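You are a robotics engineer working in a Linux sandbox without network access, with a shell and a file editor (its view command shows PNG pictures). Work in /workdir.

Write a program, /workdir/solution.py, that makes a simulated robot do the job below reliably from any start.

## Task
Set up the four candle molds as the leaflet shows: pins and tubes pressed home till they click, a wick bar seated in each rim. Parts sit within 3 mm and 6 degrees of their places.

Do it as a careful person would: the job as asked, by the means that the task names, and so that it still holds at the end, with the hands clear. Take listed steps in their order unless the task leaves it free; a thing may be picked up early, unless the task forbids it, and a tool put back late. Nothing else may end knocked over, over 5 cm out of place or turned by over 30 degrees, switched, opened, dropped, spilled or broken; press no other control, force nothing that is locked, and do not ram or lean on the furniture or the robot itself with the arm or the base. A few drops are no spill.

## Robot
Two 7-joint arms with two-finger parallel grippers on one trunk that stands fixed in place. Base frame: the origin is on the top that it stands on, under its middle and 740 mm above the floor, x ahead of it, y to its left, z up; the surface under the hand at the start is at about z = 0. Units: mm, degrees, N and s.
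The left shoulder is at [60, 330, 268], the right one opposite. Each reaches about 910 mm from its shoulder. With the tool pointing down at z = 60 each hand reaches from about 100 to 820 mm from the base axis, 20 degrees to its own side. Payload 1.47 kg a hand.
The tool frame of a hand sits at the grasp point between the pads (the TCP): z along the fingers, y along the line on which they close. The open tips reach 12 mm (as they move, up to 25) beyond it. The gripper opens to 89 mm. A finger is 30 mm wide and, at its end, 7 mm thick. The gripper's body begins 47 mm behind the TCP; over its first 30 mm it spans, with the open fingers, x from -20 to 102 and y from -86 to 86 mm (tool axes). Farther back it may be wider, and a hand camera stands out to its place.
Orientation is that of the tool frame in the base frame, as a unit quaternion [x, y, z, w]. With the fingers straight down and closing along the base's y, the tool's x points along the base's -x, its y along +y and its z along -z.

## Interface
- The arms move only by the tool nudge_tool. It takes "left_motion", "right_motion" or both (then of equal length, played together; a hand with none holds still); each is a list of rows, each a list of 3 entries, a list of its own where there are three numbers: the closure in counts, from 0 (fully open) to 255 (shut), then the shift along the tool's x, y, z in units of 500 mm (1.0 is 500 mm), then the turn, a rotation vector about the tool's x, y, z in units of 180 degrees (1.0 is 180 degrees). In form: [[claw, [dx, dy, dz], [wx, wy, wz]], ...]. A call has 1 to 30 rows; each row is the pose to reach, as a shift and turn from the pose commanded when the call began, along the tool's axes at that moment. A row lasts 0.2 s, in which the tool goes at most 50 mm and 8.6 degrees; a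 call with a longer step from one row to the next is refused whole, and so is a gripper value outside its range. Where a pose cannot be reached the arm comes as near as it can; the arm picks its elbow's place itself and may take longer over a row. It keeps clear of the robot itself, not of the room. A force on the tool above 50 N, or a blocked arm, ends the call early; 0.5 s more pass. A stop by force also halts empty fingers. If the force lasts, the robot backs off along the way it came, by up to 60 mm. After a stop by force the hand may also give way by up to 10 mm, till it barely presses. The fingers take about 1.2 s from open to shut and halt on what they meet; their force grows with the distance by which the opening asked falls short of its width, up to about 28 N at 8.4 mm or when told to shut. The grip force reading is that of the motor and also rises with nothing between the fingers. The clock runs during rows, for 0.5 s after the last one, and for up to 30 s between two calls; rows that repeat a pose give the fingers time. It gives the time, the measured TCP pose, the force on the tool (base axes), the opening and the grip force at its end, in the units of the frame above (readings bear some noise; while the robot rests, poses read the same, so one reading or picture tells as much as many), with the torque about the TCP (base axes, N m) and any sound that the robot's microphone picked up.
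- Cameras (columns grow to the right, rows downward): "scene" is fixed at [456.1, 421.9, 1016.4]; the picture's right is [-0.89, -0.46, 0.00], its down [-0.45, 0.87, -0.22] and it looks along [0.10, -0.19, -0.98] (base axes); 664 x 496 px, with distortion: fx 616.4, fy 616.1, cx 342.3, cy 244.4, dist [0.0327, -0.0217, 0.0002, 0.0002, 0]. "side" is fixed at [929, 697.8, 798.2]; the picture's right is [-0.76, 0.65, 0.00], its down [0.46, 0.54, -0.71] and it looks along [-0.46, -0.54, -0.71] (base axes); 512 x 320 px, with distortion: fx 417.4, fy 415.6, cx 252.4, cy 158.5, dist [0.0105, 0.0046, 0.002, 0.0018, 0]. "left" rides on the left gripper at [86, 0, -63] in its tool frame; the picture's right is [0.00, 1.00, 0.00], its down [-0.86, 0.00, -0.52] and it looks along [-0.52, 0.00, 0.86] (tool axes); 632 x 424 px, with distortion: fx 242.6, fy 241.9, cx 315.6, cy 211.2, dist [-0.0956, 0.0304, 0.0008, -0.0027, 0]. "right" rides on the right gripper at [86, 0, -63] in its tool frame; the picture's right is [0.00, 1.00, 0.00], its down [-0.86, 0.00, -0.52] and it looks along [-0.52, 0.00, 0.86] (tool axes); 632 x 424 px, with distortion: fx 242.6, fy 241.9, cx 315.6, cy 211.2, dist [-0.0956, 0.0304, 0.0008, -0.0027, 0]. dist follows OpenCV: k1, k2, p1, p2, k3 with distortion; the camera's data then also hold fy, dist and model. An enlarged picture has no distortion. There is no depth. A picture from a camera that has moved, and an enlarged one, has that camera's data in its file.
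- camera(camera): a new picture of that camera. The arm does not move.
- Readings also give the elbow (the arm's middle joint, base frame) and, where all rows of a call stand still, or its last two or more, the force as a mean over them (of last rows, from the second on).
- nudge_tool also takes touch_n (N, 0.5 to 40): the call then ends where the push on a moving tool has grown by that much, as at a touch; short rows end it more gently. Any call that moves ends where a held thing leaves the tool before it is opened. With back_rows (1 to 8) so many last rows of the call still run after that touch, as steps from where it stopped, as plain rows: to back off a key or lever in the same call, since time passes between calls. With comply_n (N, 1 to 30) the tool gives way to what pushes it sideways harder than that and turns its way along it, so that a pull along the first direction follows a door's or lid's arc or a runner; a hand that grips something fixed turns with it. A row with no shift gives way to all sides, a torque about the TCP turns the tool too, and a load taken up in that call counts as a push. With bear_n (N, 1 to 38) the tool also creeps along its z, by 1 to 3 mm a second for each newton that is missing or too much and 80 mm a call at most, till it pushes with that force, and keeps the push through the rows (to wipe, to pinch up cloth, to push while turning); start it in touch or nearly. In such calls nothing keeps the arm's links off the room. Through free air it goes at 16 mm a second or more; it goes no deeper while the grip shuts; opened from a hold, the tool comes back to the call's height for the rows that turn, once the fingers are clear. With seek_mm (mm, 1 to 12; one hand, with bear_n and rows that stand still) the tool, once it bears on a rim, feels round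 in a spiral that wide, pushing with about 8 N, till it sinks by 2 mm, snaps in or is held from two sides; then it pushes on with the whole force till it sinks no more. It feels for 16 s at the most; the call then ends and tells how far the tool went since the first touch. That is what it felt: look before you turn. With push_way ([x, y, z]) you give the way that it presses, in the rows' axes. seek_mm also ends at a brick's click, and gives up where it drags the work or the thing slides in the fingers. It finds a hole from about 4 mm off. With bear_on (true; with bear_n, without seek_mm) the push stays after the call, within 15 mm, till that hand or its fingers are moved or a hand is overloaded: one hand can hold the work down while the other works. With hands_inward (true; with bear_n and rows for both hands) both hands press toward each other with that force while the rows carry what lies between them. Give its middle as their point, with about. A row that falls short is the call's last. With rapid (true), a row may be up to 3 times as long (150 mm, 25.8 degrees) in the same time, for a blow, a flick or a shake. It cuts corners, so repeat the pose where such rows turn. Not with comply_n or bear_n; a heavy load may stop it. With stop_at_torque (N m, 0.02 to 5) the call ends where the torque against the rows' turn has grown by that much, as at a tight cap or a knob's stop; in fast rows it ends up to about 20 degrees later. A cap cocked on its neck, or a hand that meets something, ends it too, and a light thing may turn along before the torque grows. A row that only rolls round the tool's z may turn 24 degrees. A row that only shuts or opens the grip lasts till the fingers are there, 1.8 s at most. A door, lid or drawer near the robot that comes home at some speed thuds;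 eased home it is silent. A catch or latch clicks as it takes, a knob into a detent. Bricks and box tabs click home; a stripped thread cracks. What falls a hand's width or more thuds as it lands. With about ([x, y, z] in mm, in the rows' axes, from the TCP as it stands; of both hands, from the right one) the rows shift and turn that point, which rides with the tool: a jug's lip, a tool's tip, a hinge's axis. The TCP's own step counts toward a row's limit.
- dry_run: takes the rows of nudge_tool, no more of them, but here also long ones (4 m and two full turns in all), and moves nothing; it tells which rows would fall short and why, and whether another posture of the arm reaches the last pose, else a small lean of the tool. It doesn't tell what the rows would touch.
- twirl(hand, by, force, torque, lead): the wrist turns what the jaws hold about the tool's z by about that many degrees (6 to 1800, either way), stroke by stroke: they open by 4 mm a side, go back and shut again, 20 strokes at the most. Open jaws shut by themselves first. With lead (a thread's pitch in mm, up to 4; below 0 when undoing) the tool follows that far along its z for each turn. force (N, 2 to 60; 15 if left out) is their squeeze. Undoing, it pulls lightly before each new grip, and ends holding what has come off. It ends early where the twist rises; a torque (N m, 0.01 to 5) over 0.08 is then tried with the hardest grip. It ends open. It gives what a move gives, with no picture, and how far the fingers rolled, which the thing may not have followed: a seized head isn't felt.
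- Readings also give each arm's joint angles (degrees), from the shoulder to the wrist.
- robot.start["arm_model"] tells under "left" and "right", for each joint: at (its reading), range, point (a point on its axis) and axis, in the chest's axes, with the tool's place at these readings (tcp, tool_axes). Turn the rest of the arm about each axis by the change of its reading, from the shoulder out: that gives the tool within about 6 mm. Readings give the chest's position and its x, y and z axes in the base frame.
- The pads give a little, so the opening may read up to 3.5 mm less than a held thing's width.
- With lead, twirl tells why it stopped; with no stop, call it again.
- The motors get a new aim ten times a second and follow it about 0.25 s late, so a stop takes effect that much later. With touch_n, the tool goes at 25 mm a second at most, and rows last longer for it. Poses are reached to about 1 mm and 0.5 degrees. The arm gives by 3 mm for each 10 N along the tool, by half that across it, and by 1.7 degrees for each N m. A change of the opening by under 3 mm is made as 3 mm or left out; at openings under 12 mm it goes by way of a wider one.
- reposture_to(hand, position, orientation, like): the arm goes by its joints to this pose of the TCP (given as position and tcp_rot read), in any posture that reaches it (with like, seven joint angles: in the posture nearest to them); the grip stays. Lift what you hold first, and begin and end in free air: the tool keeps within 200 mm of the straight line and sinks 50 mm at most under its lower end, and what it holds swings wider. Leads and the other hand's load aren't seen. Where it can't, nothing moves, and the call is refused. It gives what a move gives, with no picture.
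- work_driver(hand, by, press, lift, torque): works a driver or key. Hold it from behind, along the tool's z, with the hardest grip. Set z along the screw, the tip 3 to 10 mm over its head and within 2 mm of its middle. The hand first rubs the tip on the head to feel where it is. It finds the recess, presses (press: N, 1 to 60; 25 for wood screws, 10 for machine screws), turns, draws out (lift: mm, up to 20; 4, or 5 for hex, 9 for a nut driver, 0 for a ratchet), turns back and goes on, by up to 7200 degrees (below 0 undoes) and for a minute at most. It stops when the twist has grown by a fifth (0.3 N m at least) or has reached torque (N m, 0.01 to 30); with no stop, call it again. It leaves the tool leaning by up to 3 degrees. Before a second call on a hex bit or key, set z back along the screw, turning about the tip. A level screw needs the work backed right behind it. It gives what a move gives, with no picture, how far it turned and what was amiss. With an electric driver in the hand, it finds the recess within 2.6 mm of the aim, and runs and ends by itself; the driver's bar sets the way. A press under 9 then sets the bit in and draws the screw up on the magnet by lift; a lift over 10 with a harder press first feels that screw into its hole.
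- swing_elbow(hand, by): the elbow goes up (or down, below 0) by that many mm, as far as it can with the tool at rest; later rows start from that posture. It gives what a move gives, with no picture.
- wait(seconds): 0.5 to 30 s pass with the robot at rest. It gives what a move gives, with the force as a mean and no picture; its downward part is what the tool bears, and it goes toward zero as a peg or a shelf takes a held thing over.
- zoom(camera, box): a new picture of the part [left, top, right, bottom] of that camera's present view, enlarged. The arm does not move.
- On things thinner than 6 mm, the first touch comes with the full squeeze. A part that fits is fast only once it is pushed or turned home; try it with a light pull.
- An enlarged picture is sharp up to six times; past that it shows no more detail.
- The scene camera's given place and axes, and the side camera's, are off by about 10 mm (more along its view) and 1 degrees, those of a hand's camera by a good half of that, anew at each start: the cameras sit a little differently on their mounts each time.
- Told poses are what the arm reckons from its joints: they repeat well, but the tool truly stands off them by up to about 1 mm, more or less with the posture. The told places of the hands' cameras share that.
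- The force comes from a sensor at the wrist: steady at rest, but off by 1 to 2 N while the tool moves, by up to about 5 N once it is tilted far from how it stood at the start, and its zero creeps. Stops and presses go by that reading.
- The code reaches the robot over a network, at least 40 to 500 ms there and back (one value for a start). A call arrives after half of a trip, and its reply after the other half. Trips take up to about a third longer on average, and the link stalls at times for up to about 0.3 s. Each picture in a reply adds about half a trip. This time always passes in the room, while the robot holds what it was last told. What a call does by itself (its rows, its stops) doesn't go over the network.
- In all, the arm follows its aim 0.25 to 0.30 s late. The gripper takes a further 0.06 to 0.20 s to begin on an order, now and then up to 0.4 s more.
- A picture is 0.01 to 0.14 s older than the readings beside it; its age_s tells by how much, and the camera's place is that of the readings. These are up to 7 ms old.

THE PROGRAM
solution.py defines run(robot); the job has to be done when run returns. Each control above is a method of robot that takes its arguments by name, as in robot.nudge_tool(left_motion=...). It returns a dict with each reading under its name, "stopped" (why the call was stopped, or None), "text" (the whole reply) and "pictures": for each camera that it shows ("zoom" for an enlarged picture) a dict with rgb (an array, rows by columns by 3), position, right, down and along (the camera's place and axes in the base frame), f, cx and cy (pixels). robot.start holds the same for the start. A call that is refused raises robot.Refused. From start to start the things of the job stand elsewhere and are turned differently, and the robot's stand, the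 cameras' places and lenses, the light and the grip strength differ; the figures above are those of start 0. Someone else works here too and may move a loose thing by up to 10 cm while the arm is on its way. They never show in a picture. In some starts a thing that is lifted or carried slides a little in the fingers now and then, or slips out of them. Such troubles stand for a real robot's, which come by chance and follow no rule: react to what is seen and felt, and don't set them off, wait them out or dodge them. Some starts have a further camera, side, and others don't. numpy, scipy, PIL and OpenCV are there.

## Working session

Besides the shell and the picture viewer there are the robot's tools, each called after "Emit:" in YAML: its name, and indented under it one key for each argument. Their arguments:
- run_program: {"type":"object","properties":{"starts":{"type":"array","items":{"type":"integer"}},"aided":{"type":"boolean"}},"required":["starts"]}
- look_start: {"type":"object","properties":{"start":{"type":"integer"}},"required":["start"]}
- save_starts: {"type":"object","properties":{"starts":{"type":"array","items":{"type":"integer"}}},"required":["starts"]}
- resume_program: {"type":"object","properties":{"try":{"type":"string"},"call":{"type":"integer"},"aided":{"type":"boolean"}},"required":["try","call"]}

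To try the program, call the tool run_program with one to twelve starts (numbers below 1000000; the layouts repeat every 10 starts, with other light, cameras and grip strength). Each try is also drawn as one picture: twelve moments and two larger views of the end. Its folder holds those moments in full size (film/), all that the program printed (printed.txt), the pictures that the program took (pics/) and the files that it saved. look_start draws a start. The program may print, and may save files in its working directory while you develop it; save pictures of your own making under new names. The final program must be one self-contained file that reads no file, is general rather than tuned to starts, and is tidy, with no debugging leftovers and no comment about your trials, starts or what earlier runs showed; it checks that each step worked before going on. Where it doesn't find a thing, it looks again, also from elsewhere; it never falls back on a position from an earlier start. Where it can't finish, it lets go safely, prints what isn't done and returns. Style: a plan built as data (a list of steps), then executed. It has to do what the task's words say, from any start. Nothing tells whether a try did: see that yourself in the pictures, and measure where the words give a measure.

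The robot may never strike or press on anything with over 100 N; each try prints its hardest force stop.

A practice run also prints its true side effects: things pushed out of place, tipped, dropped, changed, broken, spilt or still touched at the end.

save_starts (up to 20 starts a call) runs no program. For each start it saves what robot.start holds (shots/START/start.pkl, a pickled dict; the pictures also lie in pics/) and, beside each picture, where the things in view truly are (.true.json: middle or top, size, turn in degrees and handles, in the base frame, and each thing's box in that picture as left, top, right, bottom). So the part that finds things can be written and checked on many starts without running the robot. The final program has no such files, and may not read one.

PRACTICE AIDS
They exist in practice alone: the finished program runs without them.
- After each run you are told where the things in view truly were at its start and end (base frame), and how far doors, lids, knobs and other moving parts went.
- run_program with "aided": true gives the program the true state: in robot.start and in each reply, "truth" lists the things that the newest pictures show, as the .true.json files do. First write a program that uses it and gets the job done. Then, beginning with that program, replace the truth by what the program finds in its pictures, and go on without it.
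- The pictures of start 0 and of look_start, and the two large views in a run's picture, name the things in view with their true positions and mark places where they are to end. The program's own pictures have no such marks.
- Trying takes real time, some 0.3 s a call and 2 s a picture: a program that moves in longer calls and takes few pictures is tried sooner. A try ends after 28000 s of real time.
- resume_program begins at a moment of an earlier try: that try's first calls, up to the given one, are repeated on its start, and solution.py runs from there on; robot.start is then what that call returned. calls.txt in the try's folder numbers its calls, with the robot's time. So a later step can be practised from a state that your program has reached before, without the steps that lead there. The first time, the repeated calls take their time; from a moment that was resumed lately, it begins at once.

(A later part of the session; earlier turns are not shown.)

View /workdir/dev/x.png

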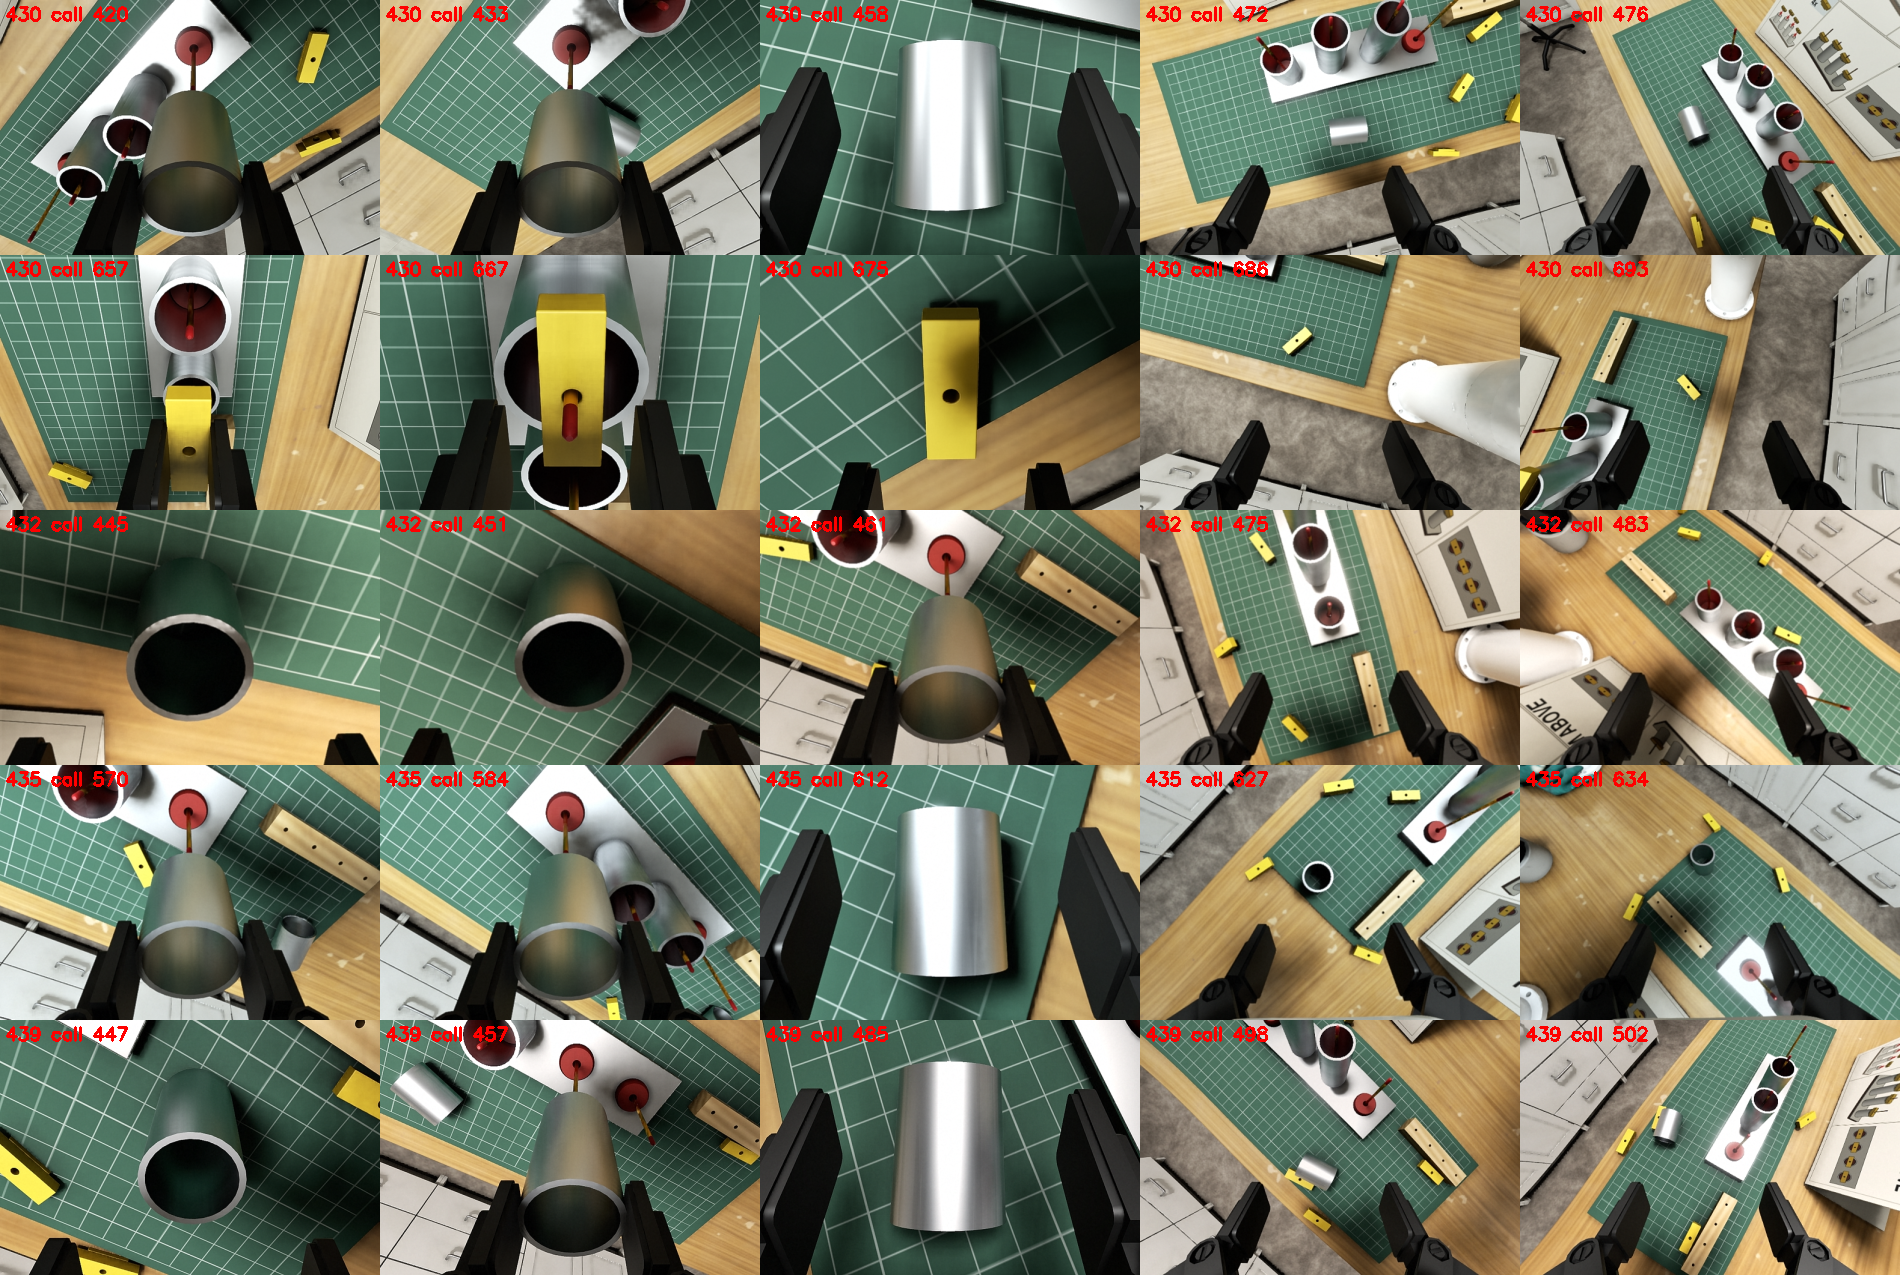

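```bash
cd /workdir/runs && for s in 430 431 432 433 434 435 436 437 438 439; do echo "== $s"; cat 048_start$s/printed.txt | head -30; ls 048_start$s | tr '\n' ' '; echo; done
```

```text
== 430
All four molds are set up.
calls.txt film film.png pics printed.txt solution.py 
== 431
All four molds are set up.
calls.txt film film.png pics printed.txt solution.py 
== 432
All four molds are set up.
calls.txt film film.png pics printed.txt solution.py 
== 433
All four molds are set up.
calls.txt film film.png pics printed.txt solution.py 
== 434
All four molds are set up.
calls.txt film film.png pics printed.txt solution.py 
== 435
All four molds are set up.
calls.txt film film.png pics printed.txt solution.py 
== 436
All four molds are set up.
calls.txt film film.png pics printed.txt solution.py 
== 437
All four molds are set up.
calls.txt film film.png pics printed.txt solution.py 
== 438
All four molds are set up.
calls.txt film film.png pics printed.txt solution.py 
== 439
All four molds are set up.
calls.txt film film.png pics printed.txt solution.py 
```

```bash
cd /workdir/runs && p(){ echo "=== $1 $2-$3"; awk -v a=$2 -v b=$3 '$1>=a && $1<=b' 048_start$1/calls.txt | cut -c1-190; }; p 430 458 473; p 430 675 687; p 432 461 476; p 435 612 628; p 439 485 499
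```

```text
=== 430 458-473
458 800.9 s zoom
459 802.9 s nudge_tool
460 805.9 s nudge_tool
461 807.5 s nudge_tool
462 809.6 s nudge_tool
463 811.7 s nudge_tool
464 814.1 s reposture_to
465 816.3 s reposture_to
466 818.7 s nudge_tool
467 820.5 s reposture_to
468 822.1 s reposture_to
469 823.8 s reposture_to
470 826.0 s nudge_tool
471 827.3 s wait
472 827.5 s camera
473 829.5 s reposture_to
=== 430 675-687
675 1164.4 s zoom
676 1166.2 s nudge_tool
677 1169.2 s nudge_tool
678 1170.9 s nudge_tool
679 1172.5 s nudge_tool
680 1174.2 s nudge_tool
681 1175.8 s nudge_tool
682 1178.0 s nudge_tool
683 1179.7 s reposture_to
684 1181.7 s nudge_tool
685 1183.0 s wait
686 1183.3 s camera
687 1185.6 s reposture_to
=== 432 461-476
461 746.3 s zoom
462 747.6 s nudge_tool
463 753.0 s nudge_tool
464 754.6 s nudge_tool
465 755.7 s nudge_tool
466 757.0 s nudge_tool
467 758.4 s nudge_tool
468 759.7 s nudge_tool
469 761.0 s nudge_tool
470 763.7 s nudge_tool
471 767.0 s nudge_tool
472 768.5 s reposture_to
473 770.6 s nudge_tool
474 771.8 s wait
475 772.0 s camera
476 773.9 s reposture_to
=== 435 612-628
612 992.6 s zoom
613 994.4 s nudge_tool
614 997.3 s nudge_tool
615 998.8 s nudge_tool
616 1000.8 s nudge_tool
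617 1002.7 s nudge_tool
618 1004.8 s reposture_to
619 1006.3 s reposture_to
620 1008.1 s reposture_to
621 1010.2 s nudge_tool
622 1011.6 s reposture_to
623 1013.0 s reposture_to
624 1014.5 s reposture_to
625 1016.5 s nudge_tool
626 1017.7 s wait
627 1017.8 s camera
628 1019.6 s reposture_to
=== 439 485-499
485 783.2 s zoom
486 785.1 s nudge_tool
487 788.0 s nudge_tool
488 789.6 s nudge_tool
489 791.7 s nudge_tool
490 793.6 s nudge_tool
491 795.6 s reposture_to
492 797.4 s reposture_to
493 799.5 s nudge_tool
494 801.3 s reposture_to
495 802.9 s reposture_to
496 805.1 s nudge_tool
497 806.3 s wait
498 806.5 s camera
499 808.4 s reposture_to
```

```bash
cd /workdir/runs && for s in 430 431 432 433 434 435 436 437 438 439; do echo "== $s: $(wc -l < 048_start$s/calls.txt) calls"; grep -n -i -E "left the|leaves|slip|thud|lost|drop" 048_start$s/calls.txt | cut -c1-200; done; cd /workdir; grep -n -E "^def |^class |^    def " solution.py | head -200
```

```text
== 430: 732 calls
== 431: 842 calls
== 432: 731 calls
== 433: 662 calls
== 434: 859 calls
== 435: 800 calls
== 436: 679 calls
== 437: 840 calls
== 438: 655 calls
== 439: 980 calls
20:class Setback(Exception):
26:def frame(position=(0, 0, 0), axes=np.eye(3)):
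32:def shift(x=0.0, y=0.0, z=0.0):
36:def turn(axis, angle):
47:def place(pose, points):
52:def displaced(pose, change, axes=np.eye(3)):
62:def difference(start, end):
68:def alike(first, second):
73:def raised(pose, height):
77:def heading(vector):
81:def lean(vector):
92:class Solid:
95:    def __init__(self, pose, half, cylinder=False, bore=0.0):
99:    def at(self, pose):
102:    def grown(self, growth):
105:    def local(self, points):
109:    def top(self):
114:    def bottom(self):
117:    def distance(self, points):
129:    def hides(self, points, eye, growth=0.0):
141:    def edges(self, eye, spacing):
172:def box(middle, size, bore=0.0):
176:def cylinder(radius, low, high, x=0.0, y=0.0, bore=0.0):
182:class Shape:
185:    def __init__(self, name, spacing, *solids):
190:class Thing:
196:    def __init__(self, shape, pose, lost=False):
200:    def follow(self, found):
208:    def middle(self):
212:    def solids(self):
216:    def corners(self):
239:class View:
242:    def __init__(self, picture, fix=np.eye(4), blockers=()):
253:    def open(self):
264:    def pose(self):
268:    def eye(self):
271:    def project(self, points):
282:    def rays(self, pixels):
288:    def scale(self, point):
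292:    def shows(self, points, others=()):
298:    def sample(self, image, pixels):
303:    def slopes(self):
308:    def field(self, blur):
317:    def edginess(self, pixels, along, blur):
322:    def colour(self, name):
336:class Outline:
339:    def __init__(self, shape, pose, view, others):
355:    def drawn(self, pose):
361:    def contrast(self, pose, colour):
371:    def match(self, pose, reach):
390:def outlines(shape, pose, views, others=()):
395:def agreement(drawn, pose, blur=0.6):
402:def polished(drawn, pose, change, spread, axes, reaches):
417:def fit(shape, pose, views, spread, others=(), axes=np.eye(3), tries=4):
448:def face_fit(views, colour, face, poses, spread):
468:def find_layout(views):
483:def calibrate(views, shape, rack):
492:    def apply(values):
497:    def errors(values):
510:def level_axes(thing):
519:def standing(thing):
523:def refit(thing, views, along, across, sink, tilt, others=(), tries=4):
530:def likeness(thing, views, others):
544:def tip_slip(view, pin):
559:def peaks(image, size, least, count):
565:class Patch:
568:    def __init__(self, views, pose, half, others=(), table=None):
572:    def grid(self, height, cell):
576:    def painted(self, colour, points):
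592:    def oblongs(self, colour, height, cell, length, width, count):
609:    def rims(self, shape, count):
626:    def afloat(self, shape, poses):
634:    def rods(self, count):
654:    def guesses(self, shape, count, heights):
663:    def fitted(self, thing):
678:    def witnesses(self, thing, known):
683:    def detect(self, shapes, count, hints=(), heights=(MAT_TOP,)):
697:def table_top(views, board):
727:def fingertip(opening):
732:def hand_balls(opening, closed=None):
744:def hand_solids(opening):
753:def load_balls(shape, grip, count=5):
761:def gap(balls, radii, obstacles):
772:class Arm:
775:    def __init__(self, side):
780:    def frames(self, postures):
788:    def tool(self, postures):
791:    def postures(self, pose):
825:    def slack(postures):
829:    def follow(self, postures, pose, steps=4):
842:    def balls(self, postures, tool_balls):
850:    def clearance(self, postures, tool_balls, obstacles):
861:    def swing(self, posture, obstacles):
869:    def route(self, start, end, tool_balls, obstacles, bounds=()):
923:class Link:
926:    def __init__(self, robot):
929:    def call(self, control, **arguments):
938:class Hand:
941:    def __init__(self, link, side):
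949:    def reading(self, name):
953:    def pose(self):
957:    def posture(self):
961:    def opening(self):
964:    def tool_balls(self):
968:    def body(self):
973:    def checked(self, reply):
982:    def nudge(self, change, step=20.0, rest=1, **options):
994:    def move(self, pose, step=20.0):
1004:    def settle(self, pose, within=0.3):
1012:    def feel(self, pose, force=5.0, step=5.0):
1016:    def bear(self, force):
1020:    def set_opening(self, width):
1027:    def release(self, width):
1031:    def travel(self, end, obstacles, bounds=()):
1043:    def leg(self, posture):
1060:    def look(self, around=None, margin=12.0):
1071:    def window(self, points, margin):
1079:    def gauge_load(self, view):
1099:def hang(shape, grip, attitude, balls):
1105:def top_grasps(part):
1122:def slanted_holds(shape):
1135:def tube_grasps(part):
1155:def laying_grasps(part):
1166:def upside_down(grasp):
1170:def pin_grasps(part):
1180:def side_grasps(part, quarters):
1196:def bar_grasps(part):
1217:def grasps(part):
1231:class Bench:
1234:    def __init__(self, robot):
1241:    def other(self, hand):
1244:    def lost(self, *shapes):
1247:    def inside(self, slot, *shapes):
1250:    def seat(self, shape, slot):
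1255:    def molds(self):
1260:    def solids(self, *ignored):
1268:    def obstacles(self, hand, *ignored, spare=6):
1278:    def reaches(self, hand, options, obstacles, hover=0.0, enough=6):
1310:    def reach(self, *arguments, **options):
1313:    def passable(self, hand, start, end):
1322:    def go(self, hand, posture):
1329:    def park(self, hand):
1334:    def view_from(self, hand, point, distance, wanted):
1351:    def find_layout(self):
1372:    def overview(self):
1379:    def views_of(self, hand, point, distance, tilts):
1391:    def gauge_camera(self, hand, views=()):
1404:    def survey(self):
1419:    def berths(self, family):
1432:    def claim(self, views, area, half, fallen):
1447:    def recheck(self, views, spot):
1456:    def search(self):
1471:    def locate(self, hand, part):
1487:class Job(Bench):
1490:    def loose(self, *shapes):
1493:    def plan_grasp(self, *groups):
1510:    def take(self, parts):
1541:    def lift_load(self, hand):
1551:    def free_spots(self, part):
1564:    def handy(self, part, pose):
1573:    def put_down(self, hand):
1604:    def cornered(self, part):
1609:    def clear(self):
1622:    def ready(self, shape, slot):
1639:    def fill(self, shape, slots):
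1662:    def insert(self, hand, slot):
1700:    def sound(self, hand, entrance):
1708:    def sight(self, hand, slot, seat, entry):
1733:    def lower(self, hand, seat, entry):
1758:    def press(self, hand, part):
1784:    def check_bars(self, bars, views):
1794:    def review(self):
1801:    def way_up(self, hand):
1807:    def lift_clear(self, hand):
1812:    def recover(self):
1820:    def perform(self, action, arguments):
1831:    def withdraw(self):
1858:def run(robot):
```

```bash
cd /workdir && sed -n 920,1060p solution.py && sed -n 1487,1867p solution.py
```

```text
# ---------------------------------------------------------------- moving and sensing

class Link:
    """The robot, with its latest readings and a count of the clicks that it has heard."""

    def __init__(self, robot):
        self.robot, self.readings, self.clicks = robot, robot.start, 0

    def call(self, control, **arguments):
        reply = getattr(self.robot, control)(**arguments)
        if "left_position" in reply:
            self.readings = reply
        heard = [line for line in reply["text"].splitlines() if line.startswith("heard")]
        self.clicks += any("snap" in line or "click" in line for line in heard)
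        return reply


class Hand:
    """One arm with its gripper and camera. load is the held part and grip its pose in the tool frame."""

    def __init__(self, link, side):
        self.link, self.side, self.arm = link, side, Arm(side)
        self.claw, self.load, self.grip, self.grasp = 0, None, None, None
        picture = link.robot.start["pictures"][side]
        self.first_view = View(picture)
        self.mount = inverse(self.pose) @ self.first_view.told
        self.fix, self.calibrated = np.eye(4), False

    def reading(self, name):
        return np.array(self.link.readings[f"{self.side}_{name}"], float)

    @property
    def pose(self):
        return frame(self.reading("position"), Rotation.from_quat(self.reading("tcp_rot")).as_matrix())

    @property
    def posture(self):
        return self.reading("joint angles")

    @property
    def opening(self):
        return float(self.reading("gripper_width"))

    def tool_balls(self):
        balls = hand_balls(self.opening)
        return np.vstack([balls, load_balls(self.load.shape, self.grip)]) if self.load else balls

    def body(self):
        """The whole arm as cubes, for the other arm to avoid and for cameras to ignore."""
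        centres, radii = self.arm.balls(self.posture, self.tool_balls()[FINGER_BALLS:])
        return [box(centre, [1.8 * radius] * 3) for centre, radius in zip(centres, radii)]

    def checked(self, reply):
        """Raises if the held part is gone or the hand ran into something; tells whether the call was stopped."""
        if self.load:
            self.load.pose = self.pose @ self.grip
            if self.opening < {PIN: 2.5, BAR: 8}.get(self.load.shape, 40):
                self.load.lost, self.load = True, None
                raise Setback("the part slipped out of the fingers")
        return bool(reply["stopped"])

    def nudge(self, change, step=20.0, rest=1, **options):
        """Shifts and turns the tool by a change given in base axes; tells whether it was stopped."""
        axes = self.pose[:3, :3]
        offset, spin = change[:3] @ axes, change[3:] @ axes
        count = int(np.clip(np.ceil(max(norm(offset) / step, norm(spin) / 6)), 1, 30 - rest))
        rows = [[self.claw, (offset * share / 500).tolist(), (spin * share / 180).tolist()]
                for share in np.minimum(np.arange(1, count + rest + 1) / count, 1)]
        try:
            return self.checked(self.link.call("nudge_tool", **{f"{self.side}_motion": rows}, **options))
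        except self.link.robot.Refused as refusal:
            raise Setback(f"a move was refused: {refusal}") from None

    def move(self, pose, step=20.0):
        """A straight move through free air."""
        for attempt in range(3):
            stopped = self.nudge(difference(self.pose, pose), step)
            if stopped and norm(self.reading("wrist_force")) > 15:
                break
            if not stopped and (attempt or norm(difference(self.pose, pose)[:3]) < 4):
                return
        raise Setback("the hand met something on its way")

    def settle(self, pose, within=0.3):
        """Takes out what the joints' friction leaves of the way to a pose."""
        for _ in range(4):
            error = difference(self.pose, pose)
            if norm(error[:2]) < within and abs(error[2]) < 1 and norm(error[3:]) < 0.3:
                return
            self.nudge(error, rest=2)

    def feel(self, pose, force=5.0, step=5.0):
        """A straight move that ends at a touch; tells whether it touched."""
        return self.nudge(difference(self.pose, pose), step, touch_n=force)

    def bear(self, force):
        """Pushes along the fingers with a force, giving way sideways so that nothing is shoved aside."""
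        self.nudge(np.zeros(6), rest=4, bear_n=force, comply_n=1)

    def set_opening(self, width):
        self.claw = round(np.interp(width, [0, 6, 18.9, 32.8, 44, 57.1, 72.1, 88.7],
                                    [255, 240, 200, 160, 128, 90, 50, 0]))
        for _ in range(2):
            if abs(self.opening - width) < 1.5 or not self.nudge(np.zeros(6), rest=0):
                return

    def release(self, width):
        self.load = None
        self.set_opening(width)

    def travel(self, end, obstacles, bounds=()):
        """Goes to a posture by the joints, within bounds if it can, in legs short enough to be taken straight."""
        route = partial(self.arm.route, self.posture, end, self.tool_balls(), obstacles)
        corners = bounds and route(bounds) or route()
        if not corners:
            raise Setback("no free way for the arm")
        for corner in corners:
            start = self.posture
            count = int(np.abs(corner - start).max() / 45) + 1
            for posture in np.linspace(start, corner, count + 1)[1:]:
                self.leg(posture)

    def leg(self, posture):
        pose, way = self.arm.tool(posture), np.abs(posture - self.posture).max()
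        if way < 0.5:
            return
        try:
            reply = self.link.call("reposture_to", hand=self.side, position=pose[:3, 3].tolist(), like=posture.tolist(),
                                   orientation=Rotation.from_matrix(pose[:3, :3]).as_quat().tolist())
        except self.link.robot.Refused:
            if way < 12:
                return self.move(pose)
            self.leg((self.posture + posture) / 2)
            if np.abs(posture - self.posture).max() > 0.8 * way:
                raise Setback("the arm does not take the planned way") from None
            return self.leg(posture)
        if self.checked(reply) and norm(difference(self.pose, pose)[:3]) > 5:
            raise Setback("the arm met something on its way")

    def look(self, around=None, margin=12.0):
class Job(Bench):
    """The steps of the plan, and the moves that they are made of."""

    def loose(self, *shapes):
        return [part for part in self.parts if part.shape in shapes and part.slot is None]

    def plan_grasp(self, *groups):
        """The first part of those groups that a hand can get at, with the hand, its grasp and its posture above it.

        The arm passes closer to the leaflet only where there is no other way.
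        """
        for spare, parts, hand in itertools.product((6, 3, 0, -3), groups, (self.main, self.other(self.main))):
            for part in (part for part in parts if norm(part.middle - hand.arm.shoulder) < 980):
                self.park(self.other(hand))
                options = [grasp._replace(cost=grasp.cost + 1.5 * sum(alike(grasp.pose, miss) for miss in self.misses))
                           for grasp in grasps(part)]
                choice = self.reach(hand, options, self.obstacles(hand, spare=spare), HOVER)
                if choice:
                    if not hand.calibrated:
                        self.gauge_camera(hand)
                    return part, hand, *choice
        raise Setback(f"the {groups[0][0].shape.name} is out of reach")

    def take(self, parts):
        """Picks up one of the parts, or else a neighbour that may be in the way; returns the hand that holds it."""
        apart = {other: norm(other.middle - parts[0].middle) for other in self.loose(*TUBES, BAR)}
        near = [other for other in sorted(apart, key=apart.get) if apart[other] < 160 and other not in parts]
        part, hand, grasp, posture = self.plan_grasp(parts, near)
        self.latest = part
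        for looks in range(4):
            if looks and alike(hand.pose, raised(grasp.pose, HOVER)) and np.abs(posture - hand.posture).max() < 40:
                break
            self.go(hand, posture)
            if looks < 3:
                hand.set_opening(grasp.opening)
                self.locate(hand, part)
                part, hand, grasp, posture = self.plan_grasp([part])
        hand.set_opening(grasp.opening)
        hand.move(raised(grasp.pose, HOVER))
        if not hand.feel(raised(grasp.pose, 8), 4):
            hand.feel(raised(grasp.pose, -5 if part.shape is PIN and not standing(part) else 0), 3, 3)
        if hand.pose[2, 3] < grasp.pose[2, 3] + 3:
            hand.set_opening(0)
        if not grasp.widths[0] < hand.opening < grasp.widths[1]:
            self.misses.append(grasp.pose)
            hand.set_opening(grasp.opening)
            hand.move(raised(hand.pose, HOVER))
            part.lost = True
            raise Setback(f"the fingers did not get round the {part.shape.name}")
        hand.load, hand.grasp, hand.grip = part, grasp, inverse(hand.pose) @ grasp.pose @ grasp.grip
        hand.grip[1, 3] = grasp.grip[1, 3]
        self.lift_load(hand)
        return hand

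    def lift_load(self, hand):
        """Lifts the part that was just gripped. A tube from the board's front edge is taken inward as it rises."""
        start, end = raised(hand.pose, 10), raised(hand.pose, max(HOVER, self.way_up(hand)))
        if hand.load.shape in TUBES and BRINK.at(self.board.pose).distance(hand.load.middle) < 20:
            aims = (shift(*self.board.pose[:3, :2] @ (aside, -1) * way) @ end
                    for way in (60, 45, 30) for aside in (0, 1, -1))
            end = next((aim for aim in aims if self.passable(hand, start, aim)), end)
            hand.move(start, 12)
        hand.move(end, 12)

    def free_spots(self, part):
        """Places on the board with room for a hand, each with its cost."""
        spots = Patch((), self.board.pose @ shift(y=-10), (330, 105)).grid(MAT_TOP, 15).reshape(-1, 3)
        solids = self.solids()[1:] + self.molds()
        room, headroom = (np.min([solid.distance(spots + (0, 0, z)) for solid in solids], 0) for z in (5, 60))
        lying = [tube.middle for tube in self.loose(*TUBES) if tube is not part and not standing(tube)]
        cost = (norm(spots - part.middle, axis=1) / 300 + np.maximum(np.maximum(50 - room, 62 - headroom), 0) / 10
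                + np.maximum(np.abs(norm(spots - self.main.arm.shoulder * (1, 1, 0), axis=1) - 480) - 100, 0) / 40
                + np.maximum(place(inverse(self.board.pose), spots)[:, 1] - 40, 0) / 40
                + sum(np.maximum(200 - norm(spots - middle, axis=1), 0) / 100 for middle in lying))
        order = [i for i in np.argsort(cost) if room[i] > 36]
        return [(spots[i], cost[i]) for i in order[:6] + order[6:120:6]]

    def handy(self, part, pose):
        """Whether the main hand could take a part from a pose by one of its best grasps, even once the molds stand."""
        there = copy(part)
        there.pose = pose
        options = grasps(there)
        least = min(grasp.cost for grasp in options)
        return self.reach(self.main, [grasp for grasp in options if grasp.cost < least + 2],
                          SURROUNDINGS + self.solids() + self.molds() + there.solids, HOVER, 1)

    def put_down(self, hand):
        """Puts the held part on a free place of the board, in the attitude that its grasp allows."""
        part, grasp = hand.load, hand.grasp
        opening = min(hand.opening + 18, 88)
        balls = hand_balls(opening, hand.opening)

        def tool_pose(spot):
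            below, hand_below = hang(part.shape, hand.grip, grasp.attitude, balls)
            return raised(spot, max(below, hand_below + 1.5)) @ grasp.attitude @ inverse(hand.grip)

        options = []
        for (point, cost), yaw in itertools.product(self.free_spots(part), range(0, 360, 20)):
            spot = frame(point) @ turn("z", yaw)
            pose = tool_pose(spot)
            options.append((cost + norm(difference(hand.pose, pose)[3:]) / 150, pose, balls, spot))
        choices = self.reaches(hand, options, self.obstacles(hand), HOVER - 10, 15)
        first = next(choices, None)
        if not first:
            raise Setback(f"no place for the {part.shape.name}")
        choice = next((choice for choice in itertools.chain([first], itertools.islice(choices, 60))
                       if self.handy(part, choice[0][1] @ hand.grip)), first)
        self.go(hand, choice[1])
        if part.shape is not PIN:
            hand.gauge_load(hand.look(part.corners))
        pose = tool_pose(choice[0][3])
        if not any(hand.feel(raised(pose, height), 4) for height in (35, 4)):
            hand.feel(raised(pose, -12), 3, 2)
        hand.release(opening)
        hand.move(raised(hand.pose, HOVER))
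        self.locate(hand, part)

    def cornered(self, part):
        """Whether a part would be out of reach once the molds stand, even with no other loose part about."""
        others = [other for other in self.loose(PIN, *TUBES, BAR) if other is not part]
        return not self.reach(self.main, grasps(part), self.obstacles(self.main, *others) + self.molds(), HOVER, 1)

    def clear(self):
        """Moves the tubes and bars that the growing molds would cut off."""
        for _ in range(8):
            for hand in self.hands:
                if hand.load:
                    self.put_down(hand)
            self.park(self.other(self.main))
            cornered = [part for part in self.loose(*TUBES, BAR) if self.cornered(part)]
            if not cornered:
                return
            self.take(cornered)
        raise Setback("some parts stay hard to reach")

    def ready(self, shape, slot):
        """Gets a part of a shape into the main hand, held so that it can go into a mold."""
        for _ in range(12):
            hand = next((hand for hand in self.hands if hand.load), None)
            if hand is self.main and hand.load.shape is shape and hand.grasp.direct:
                return hand
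            if hand:
                self.put_down(hand)
            elif self.loose(shape):
                way = {part: norm(part.middle - self.seat(shape, slot)[:3, 3]) for part in self.loose(shape)}
                self.take(sorted(way, key=lambda part: (part is not self.latest, way[part])))
            else:
                for tube in self.loose(*TUBES):
                    tube.lost = True
                raise Setback(f"no {shape.name} is left")
        raise Setback(f"no good hold on a {shape.name}")

    def fill(self, shape, slots):
        """Puts a part into the first empty one of those molds that takes it.

        A tube that catches on no base is stood on its other end and tried again.
        """
        empty = [slot for slot in slots if not self.inside(slot, shape)]
        for _ in range(12 if empty else 0):
            hand = self.ready(shape, empty[0])
            part = hand.load
            slot = next((slot for slot in empty if slot not in part.refused), None)
            if slot is None:
                part.refused.clear()
                if shape in TUBES:
                    part.overturned += 1
                    hand.grip, hand.grasp = hand.grip @ DOWNWARD, upside_down(hand.grasp)
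            elif self.insert(hand, slot):
                return
            else:
                part.refused.add(slot)
                self.lift_clear(hand)
        if empty:
            raise Setback(f"no mold takes the {shape.name}")

    def insert(self, hand, slot):
        """Brings the held part into a mold and tells whether it sits there."""
        part, shape, clicks = hand.load, hand.load.shape, self.link.clicks
        seat = self.seat(shape, slot)
        entry = (BASE_TOP if shape is PIN else PIN_TOP) - min(solid.at(seat).bottom for solid in shape.solids)
        opening = {PIN: 20, BAR: 30}.get(shape, 60)
        balls, options = hand_balls(opening, hand.opening), []
        for yaw in range(0, 360, 180 if shape is BAR else 15):
            pose = seat @ turn("z", yaw) @ inverse(hand.grip)
            options.append((norm(difference(hand.pose, pose)[3:]) / 150, pose, balls, seat @ turn("z", yaw)))
        choice = self.reach(hand, options, self.obstacles(hand), entry + (40 if shape is PIN else 24), 12)
        if not choice:
            self.put_down(hand)
            raise Setback(f"the {shape.name} cannot be brought into its mold as it is held")
        self.go(hand, choice[1])
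        seat = choice[0][3]
        if shape is PIN:
            self.sound(hand, raised(seat, entry))
        if lean(-hand.pose[:3, 2]) < 45:
            seat = self.sight(hand, slot, seat, entry)
        if not self.lower(hand, seat, entry) and part.overturned < 2 and self.link.clicks == clicks:
            return False
        if shape is PIN and self.link.clicks == clicks:
            hand.feel(raised(hand.pose, -16), 18, 1)
            if self.link.clicks == clicks:
                self.lower(hand, seat, entry)
        hand.release(opening)
        part.pose = seat
        if shape is not BAR and self.link.clicks == clicks and not self.press(hand, part):
            return False
        part.slot = slot
        self.lift_clear(hand)
        if shape is BAR:
            self.check_bars([part], [hand.look(part.corners, 20)])
        if norm(part.middle - self.seat(shape, slot)[:3, 3]) > 3.5:
            self.gauge_camera(hand)
        return True

    def sound(self, hand, entrance):
        """Feels for the top of the base with a held pin, to learn whether it has slid down between the pads."""
        beside = shift(*11 * hand.pose[:3, 1]) @ entrance @ inverse(hand.grip)
        hand.move(raised(beside, 40))
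        if hand.feel(raised(beside, 3), 4):
            hand.grip = hand.grip @ shift(z=beside[2, 3] - hand.pose[2, 3])
            hand.move(raised(hand.pose, 10))

    def sight(self, hand, slot, seat, entry):
        """Sees the held part and its mold in one picture; corrects the grip and returns the corrected seat."""
        shape, foot = hand.load.shape, self.rack.pose @ shift(SLOTS[slot])
        if shape is BAR:
            tube = self.inside(slot, *TUBES).shape
            mold = Thing(Shape("mold", 3, cylinder(TUBE_RADIUS, tube.length + 9, tube.length + PLATE_TOP, bore=20),
                               cylinder(2, tube.length + PLATE_TOP, PIN_TOP)), foot)
        else:
            mold = Thing(BASE, foot)
        for _ in range(3):
            pose = seat @ inverse(hand.grip)
            back = frame({PIN: -30, BAR: -38}.get(shape, -8) * pose[:3, 0] * (1, 1, 0))
            hand.move(back @ raised(pose, entry + (10 if shape is PIN else 24)))
            held = place(hand.load.pose, CORNERS * (22, 9, 12) - (0, 0, 45)) if shape is PIN else hand.load.corners
            view = hand.look(np.vstack([mold.corners, held]))
            hand.gauge_load(view)
            if norm(difference(pose, seat @ inverse(hand.grip))) < 6:
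                break
        covers = [solid.at(view.tool @ hand.grip).grown(1) for solid in shape.solids]
        found, score = fit(mold.shape, foot, [view], [2.5, 2.5, 0.3, 0, 0, 0], covers)
        if score < 0.3:
            self.charted = False
            raise Setback("the mold is not where it was")
        return shift(*(found - foot)[:2, 3]) @ seat

    def lower(self, hand, seat, entry):
        """Lowers the held part into its seat; where it lands on an edge, tries the places around.

        Tells whether it is worth pressing: a tube whose catch has taken rests a little above the plate.
        """
        shape, pose, clicks = hand.load.shape, seat @ inverse(hand.grip), self.link.clicks
        hand.move(raised(pose, entry + 10))
        start, stride = entry + 5 if shape is BAR else 17, 3.0 if shape is PIN else 1.3
        floor = -np.inf
        if shape in TUBES:
            beside = pose @ shift(y=8)
            if hand.feel(raised(beside, start)) or not hand.feel(raised(beside, 6), 3, 2):
                raise Setback("the tube does not find its base")
            floor = hand.pose[2, 3] - (BASE_TOP - PLATE_TOP)
            hand.move(raised(hand.pose, 5))
        for x, y in [(0, 0), (-1, 0), (1, 0), (0, 1), (0, -1), (-2, 0), (2, 0), (1, 1), (-1, 1), (1, -1), (-1, -1)]:
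            aim = frame(stride * (x * np.cross(pose[:3, 1], (0, 0, -1)) + y * pose[:3, 1])) @ pose
            hand.settle(raised(aim, start))
            hand.feel(raised(aim, -12 if shape is PIN else -5), 6 if shape is PIN else 3, 2)
            height = hand.pose[2, 3] - pose[2, 3]
            if height < (2.5 if shape is BAR else 6) or self.link.clicks > clicks:
                return hand.pose[2, 3] > floor + 0.7
            hand.move(raised(hand.pose, start - height))
        raise Setback(f"the {shape.name} does not go into its place")

    def press(self, hand, part):
        """Presses on the top of a pin or tube with the fingertips, harder and harder; tells whether it clicked."""
        shape, clicks = part.shape, self.link.clicks
        opening = 0 if shape is PIN else 34
        top = shift(*part.middle) @ shift(z=shape.length / 2 + fingertip(opening) + 1.5)
        if lean(-hand.pose[:3, 2]) > 12:
            self.lift_clear(hand)
            options = [(0, raised(top, 8) @ turn("z", yaw) @ DOWNWARD, hand.tool_balls()) for yaw in range(0, 360, 30)]
            choice = self.reach(hand, options, self.obstacles(hand), 25, 12)
            if not choice:
                raise Setback(f"no room to press the {shape.name}")
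            self.go(hand, choice[1])
        pose = top @ turn("z", heading(-hand.pose[:3, 0])) @ DOWNWARD
        hand.move(raised(hand.pose, pose[2, 3] + 8 - hand.pose[2, 3]))
        hand.set_opening(opening)
        hand.settle(raised(pose, 6), 0.6)
        if not hand.feel(raised(pose, -5), 3, 2) or hand.pose[2, 3] > pose[2, 3] + 4:
            part.lost = True
            raise Setback(f"the {shape.name} does not stand in its place")
        for force in (12, 17, 22, 26, 30, 34, 38):
            if self.link.clicks == clicks and hand.pose[2, 3] > pose[2, 3] - 9:
                hand.bear(force)
        hand.bear(1)
        hand.move(raised(hand.pose, 6))
        return self.link.clicks > clicks

    def check_bars(self, bars, views):
        """Raises unless the views show those bars flat on their rims and along the rack."""
        for bar in bars:
            pose, score = fit(BAR, bar.pose, views, [2, 2, 0.5, 2, 2, 4], self.solids(bar))
            error = difference(bar.pose, pose)
            if score < LIKELY or norm(error[:3]) > 3.5 or norm(error[3:5]) > 6 or abs(error[5]) > 4:
                bar.slot, bar.lost = None, True
        if self.lost():
            raise Setback("a wick bar does not sit in its rim")

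    def review(self):
        """Looks over the finished molds; a bar that has left its place is set again."""
        for slot in range(4):
            self.fill(BAR, (slot,))
        views = self.views_of(self.main, self.rack.middle + (0, 0, 100), 190, (5, 30))
        self.check_bars([part for part in self.parts if part.shape is BAR], views)

    def way_up(self, hand):
        """How far a hand has to rise to be clear of everything."""
        balls, obstacles = hand.tool_balls(), [solid for solid in self.obstacles(hand) if solid.top < 200]
        return next((height for height in range(0, 190, 10)
                     if gap(place(raised(hand.pose, height), balls[:, :3]), balls[:, 3], obstacles) > 15), 0)

    def lift_clear(self, hand):
        height = self.way_up(hand)
        if height:
            hand.move(raised(hand.pose, height), 15)

    def recover(self):
        """Gets the hands clear and finds again whatever is not where it was."""
        for hand in self.hands:
            self.lift_clear(hand)
        if not self.charted:
            self.survey()
        self.search()

    def perform(self, action, arguments):
        """Does a step of the plan, with new attempts after setbacks; returns the last setback if none works out."""
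        for attempt in range(ATTEMPTS):
            try:
                if attempt:
                    self.recover()
                return action(self, *arguments)
            except Setback as setback:
                reason = setback
        return reason

    def withdraw(self):
        """Sets down what is still held and takes the hands away from the work."""
        for hand in self.hands:
            with suppress(Setback):
                if hand.load:
                    self.put_down(hand)
            with suppress(Setback):
                if hand.load:
                    hand.feel(raised(hand.pose, -hand.pose[2, 3]), 3)
                    hand.release(min(hand.opening + 15, 88))
                self.lift_clear(hand)
                self.park(hand)


# Each step: what it achieves, the action, and the action's arguments (a shape and the molds that are to get one).
PLAN = [
    ("survey the work board", Job.survey, ()),
    ("find all parts", Job.search, ()),
    ("make all parts reachable", Job.clear, ()),
    *[(f"press pin {count} home", Job.fill, (PIN, (3, 2, 1, 0))) for count in (1, 2, 3, 4)],
    *[(f"press tall tube {count} home", Job.fill, (TALL, (1, 2))) for count in (1, 2)],
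    *[(f"press short tube {count} home", Job.fill, (SHORT, (0, 3))) for count in (1, 2)],
    *[(f"seat wick bar {count}", Job.fill, (BAR, (3, 2, 1, 0))) for count in (1, 2, 3, 4)],
    ("check the finished molds", Job.review, ()),
]


def run(robot):
    job = Job(robot)
    for index, (_, action, arguments) in enumerate(PLAN):
        setback = job.perform(action, arguments)
        if setback:
            print(f"Stopped because {setback}. Not done: {'; '.join(step[0] for step in PLAN[index:])}.")
            break
    else:
        print("All four molds are set up.")
    job.withdraw()
```

```bash
cd /workdir && cmp solution.py dev/final_048.py && printf 'def run(robot):\n    for line in robot.start["text"].splitlines():\n        if not any(word in line for word in ("joint", "elbow", "chest", "torque", "tcp_rot")):\n            print(line[:260])\n' > solution.py && cat solution.py
```

```text
def run(robot):
    for line in robot.start["text"].splitlines():
        if not any(word in line for word in ("joint", "elbow", "chest", "torque", "tcp_rot")):
            print(line[:260])
```

Emit:
resume_program:
  try: "048_start430"
  call: 465

```text
start 430: the program ran to its end; ended at 816 s after 0 calls; force stops 0; side effects: none; picture: runs/049_start430/film.png
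truly, at the start (base frame, mm): wick bar middle [351.0, 257.0, 15.0], turned 41.0 degrees; wick bar middle [247.0, 325.0, 15.0], turned 56.0 degrees; wick bar middle [410.0, 373.0, 9.0], turned -16.0 degrees; wick bar middle [283.0, 155.0, 15.0], turned -154.0 degrees; wick pin middle [335.0, 118.0, 66.0], turned -180.0 degrees; short mold tube middle [487.0, 287.0, 31.0], turned 107.0 degrees; wick pin middle [295.0, 118.0, 66.0], turned -180.0 degrees; tall mold tube middle [833.0, 58.0, 31.0], turned -90.0 degrees; wick pin middle [255.0, 118.0, 66.0], turned -180.0 degrees; tall mold tube middle [825.0, 187.0, 31.0], turned 20.0 degrees; wick pin middle [215.0, 118.0, 66.0], turned -180.0 degrees; short mold tube middle [708.0, 258.0, 31.0], turned -167.0 degrees; candle mold leaflet middle [544.0, -102.0, 133.0], turned -174.0 degrees; work board middle [550.0, 202.0, 17.0], turned -180.0 degrees; mold rack middle [550.0, 152.0, 22.0], turned -180.0 degrees
truly, at the end (base frame, mm): wick bar middle [351.0, 257.0, 15.0], turned 41.0 degrees; wick bar middle [247.0, 325.0, 15.0], turned 56.0 degrees; wick bar middle [410.0, 373.0, 9.0], turned -16.0 degrees; wick bar middle [283.0, 155.0, 15.0], turned -154.0 degrees; wick pin middle [667.0, 152.0, 82.0], turned -172.0 degrees; short mold tube middle [667.0, 152.0, 54.0], turned 70.0 degrees; wick pin middle [589.0, 152.0, 82.0], turned -174.0 degrees; tall mold tube middle [589.0, 152.0, 69.0], turned -29.0 degrees; wick pin middle [511.0, 152.0, 82.0], turned 172.0 degrees; tall mold tube middle [511.0, 152.0, 69.0], turned 8.0 degrees; wick pin middle [433.0, 152.0, 82.0], turned -178.0 degrees; short mold tube middle [585.0, 225.0, 31.0], turned -98.0 degrees; work board middle [550.0, 202.0, 17.0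], turned -180.0 degrees; mold rack middle [550.0, 152.0, 22.0], turned 180.0 degrees; candle mold leaflet middle [544.0, -102.0, 133.0], turned -174.0 degrees
t: 816.3
left_position: [618.8, 239.7, 84.8]
left_wrist_force: [0.5, 0.0, -0.6]
left_gripper_width: 16.0
left_finger_force: 1.7
right_position: [184.4, -595.8, 369.2]
right_wrist_force: [-0.1, -0.7, 0.2]
right_gripper_width: 88.7
right_finger_force: 0.0
stopped (left hand): the held thing left the tool; the commanded pose is now the measured one
```

Emit:
resume_program:
  try: "048_start430"
  call: 680

```text
start 430: the program ran to its end; ended at 1169 s after 0 calls; force stops 0; side effects: none; picture: runs/050_start430/film.png
truly, at the start (base frame, mm): wick bar middle [351.0, 257.0, 15.0], turned 41.0 degrees; wick bar middle [247.0, 325.0, 15.0], turned 56.0 degrees; wick bar middle [410.0, 373.0, 9.0], turned -16.0 degrees; wick bar middle [283.0, 155.0, 15.0], turned -154.0 degrees; wick pin middle [335.0, 118.0, 66.0], turned -180.0 degrees; short mold tube middle [487.0, 287.0, 31.0], turned 107.0 degrees; wick pin middle [295.0, 118.0, 66.0], turned -180.0 degrees; tall mold tube middle [833.0, 58.0, 31.0], turned -90.0 degrees; wick pin middle [255.0, 118.0, 66.0], turned -180.0 degrees; tall mold tube middle [825.0, 187.0, 31.0], turned 20.0 degrees; wick pin middle [215.0, 118.0, 66.0], turned -180.0 degrees; short mold tube middle [708.0, 258.0, 31.0], turned -167.0 degrees; candle mold leaflet middle [544.0, -102.0, 133.0], turned -174.0 degrees; work board middle [550.0, 202.0, 17.0], turned -180.0 degrees; mold rack middle [550.0, 152.0, 22.0], turned -180.0 degrees
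truly, at the end (base frame, mm): wick bar middle [667.0, 153.0, 87.0], turned 0.0 degrees; wick bar middle [246.0, 326.0, 15.0], turned 55.0 degrees; wick bar middle [590.0, 152.0, 117.0], turned -179.0 degrees; wick bar middle [543.0, 152.0, 124.0], turned -180.0 degrees; wick pin middle [667.0, 152.0, 82.0], turned -172.0 degrees; short mold tube middle [667.0, 152.0, 54.0], turned 70.0 degrees; wick pin middle [589.0, 152.0, 82.0], turned -174.0 degrees; tall mold tube middle [589.0, 152.0, 69.0], turned -29.0 degrees; wick pin middle [511.0, 152.0, 82.0], turned 172.0 degrees; tall mold tube middle [511.0, 152.0, 69.0], turned 8.0 degrees; wick pin middle [433.0, 152.0, 82.0], turned -178.0 degrees; short mold tube middle [646.0, 321.0, 32.0], turned 175.0 degrees; work board middle [550.0, 202.0, 17.0], turned -180.0 degrees; mold rack middle [550.0, 152.0, 22.0], turned -180.0 degrees
t: 1168.8
left_position: [246.6, 326.5, 41.2]
left_wrist_force: [0.5, 0.3, -0.3]
left_mean force: [0.61, 0.28, -0.39]
left_gripper_width: 34.3
left_finger_force: 0.0
right_position: [184.3, -595.7, 369.2]
right_wrist_force: [-0.3, -0.1, 0.4]
right_mean force: [-0.35, -0.17, 0.41]
right_gripper_width: 88.7
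right_finger_force: 0.0
```

Emit:
resume_program:
  try: "048_start432"
  call: 470

```text
start 432: the program ran to its end; ended at 764 s after 0 calls; force stops 0; side effects: mould tube0 is still touched; picture: runs/051_start432/film.png
truly, at the start (base frame, mm): wick bar middle [520.0, -88.0, 14.0], turned -122.0 degrees; wick bar middle [315.0, 96.0, 9.0], turned 66.0 degrees; wick bar middle [544.0, -284.0, 15.0], turned 155.0 degrees; wick bar middle [330.0, -15.0, 15.0], turned -20.0 degrees; wick pin middle [285.0, -188.0, 66.0], turned 135.0 degrees; short mold tube middle [573.0, -495.0, 31.0], turned -42.0 degrees; wick pin middle [257.0, -160.0, 66.0], turned 135.0 degrees; tall mold tube middle [648.0, -419.0, 31.0], turned 35.0 degrees; wick pin middle [229.0, -132.0, 66.0], turned 135.0 degrees; tall mold tube middle [766.0, -371.0, 31.0], turned -110.0 degrees; wick pin middle [200.0, -104.0, 66.0], turned 135.0 degrees; short mold tube middle [864.0, -472.0, 28.0], turned -127.0 degrees; mold rack middle [461.0, -317.0, 22.0], turned 135.0 degrees; work board middle [496.0, -281.0, 17.0], turned 135.0 degrees; candle mold leaflet middle [277.0, -524.0, 133.0], turned 144.0 degrees
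truly, at the end (base frame, mm): wick bar middle [520.0, -87.0, 14.0], turned -122.0 degrees; wick bar middle [315.0, 96.0, 9.0], turned 66.0 degrees; wick bar middle [545.0, -284.0, 15.0], turned 155.0 degrees; wick bar middle [330.0, -15.0, 15.0], turned -20.0 degrees; wick pin middle [544.0, -399.0, 82.0], turned 135.0 degrees; short mold tube middle [379.0, -234.0, 54.0], turned -56.0 degrees; wick pin middle [489.0, -344.0, 82.0], turned 135.0 degrees; tall mold tube middle [489.0, -344.0, 69.0], turned -26.0 degrees; wick pin middle [433.0, -289.0, 82.0], turned 135.0 degrees; tall mold tube middle [433.0, -289.0, 69.0], turned -110.0 degrees; wick pin middle [378.0, -234.0, 82.0], turned 141.0 degrees; short mold tube middle [864.0, -473.0, 28.0], turned -127.0 degrees; mold rack middle [461.0, -317.0, 22.0], turned 135.0 degrees; work board middle [496.0, -281.0, 17.0], turned 135.0 degrees; candle mold leaflet middle [277.0, -524.0, 133.0], turned 144.0 degrees
t: 763.7
left_position: [184.8, 594.6, 368.9]
left_wrist_force: [-0.3, 0.3, 0.2]
left_gripper_width: 88.8
left_finger_force: 0.0
right_position: [378.2, -235.0, 97.5]
right_wrist_force: [0.0, 0.1, -0.2]
right_gripper_width: 45.9
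right_finger_force: 27.3
stopped in row 10 (right hand): the force on the tool changed by as much as was asked; the commanded pose now lies on the row's line, as far along as the tool got
```

Emit:
resume_program:
  try: "048_start435"
  call: 620

```text
start 435: the program ran to its end; ended at 1008 s after 0 calls; force stops 0; side effects: mould tube3 is still touched; picture: runs/052_start435/film.png
truly, at the start (base frame, mm): wick bar middle [605.0, -55.0, 15.0], turned -80.0 degrees; wick bar middle [283.0, -112.0, 15.0], turned -113.0 degrees; wick bar middle [591.0, -184.0, 15.0], turned 94.0 degrees; wick bar middle [451.0, 98.0, 9.0], turned 120.0 degrees; wick pin middle [427.0, -189.0, 66.0], turned 135.0 degrees; short mold tube middle [857.0, -451.0, 31.0], turned 155.0 degrees; wick pin middle [398.0, -160.0, 66.0], turned 135.0 degrees; tall mold tube middle [736.0, -551.0, 31.0], turned 179.0 degrees; wick pin middle [370.0, -132.0, 66.0], turned 135.0 degrees; tall mold tube middle [733.0, -229.0, 31.0], turned 78.0 degrees; wick pin middle [342.0, -104.0, 66.0], turned 135.0 degrees; short mold tube middle [915.0, -365.0, 31.0], turned -169.0 degrees; candle mold leaflet middle [377.0, -446.0, 133.0], turned 132.0 degrees; mold rack middle [602.0, -317.0, 22.0], turned 135.0 degrees; work board middle [638.0, -282.0, 17.0], turned 135.0 degrees
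truly, at the end (base frame, mm): wick bar middle [605.0, -55.0, 15.0], turned -80.0 degrees; wick bar middle [283.0, -112.0, 15.0], turned -113.0 degrees; wick bar middle [591.0, -184.0, 15.0], turned 94.0 degrees; wick bar middle [451.0, 98.0, 9.0], turned 121.0 degrees; wick pin middle [686.0, -400.0, 82.0], turned 136.0 degrees; short mold tube middle [686.0, -400.0, 54.0], turned -11.0 degrees; wick pin middle [630.0, -345.0, 82.0], turned 135.0 degrees; tall mold tube middle [630.0, -345.0, 69.0], turned -15.0 degrees; wick pin middle [575.0, -290.0, 82.0], turned 135.0 degrees; tall mold tube middle [575.0, -290.0, 69.0], turned -9.0 degrees; wick pin middle [519.0, -235.0, 82.0], turned 135.0 degrees; short mold tube middle [434.0, -19.0, 38.0], turned -158.0 degrees; work board middle [638.0, -282.0, 17.0], turned 135.0 degrees; mold rack middle [602.0, -318.0, 22.0], turned 135.0 degrees; candle mold leaflet middle [377.0, -446.0, 133.0], turned 132.0 degrees
t: 1008.1
left_position: [183.6, 596.0, 368.3]
left_wrist_force: [-0.4, -0.4, 0.2]
left_gripper_width: 88.8
left_finger_force: 0.0
right_position: [447.1, -41.6, 96.5]
right_wrist_force: [-0.4, -4.7, 8.1]
right_gripper_width: 21.6
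right_finger_force: 6.6
stopped (right hand): the held thing left the tool; the commanded pose is now the measured one
```

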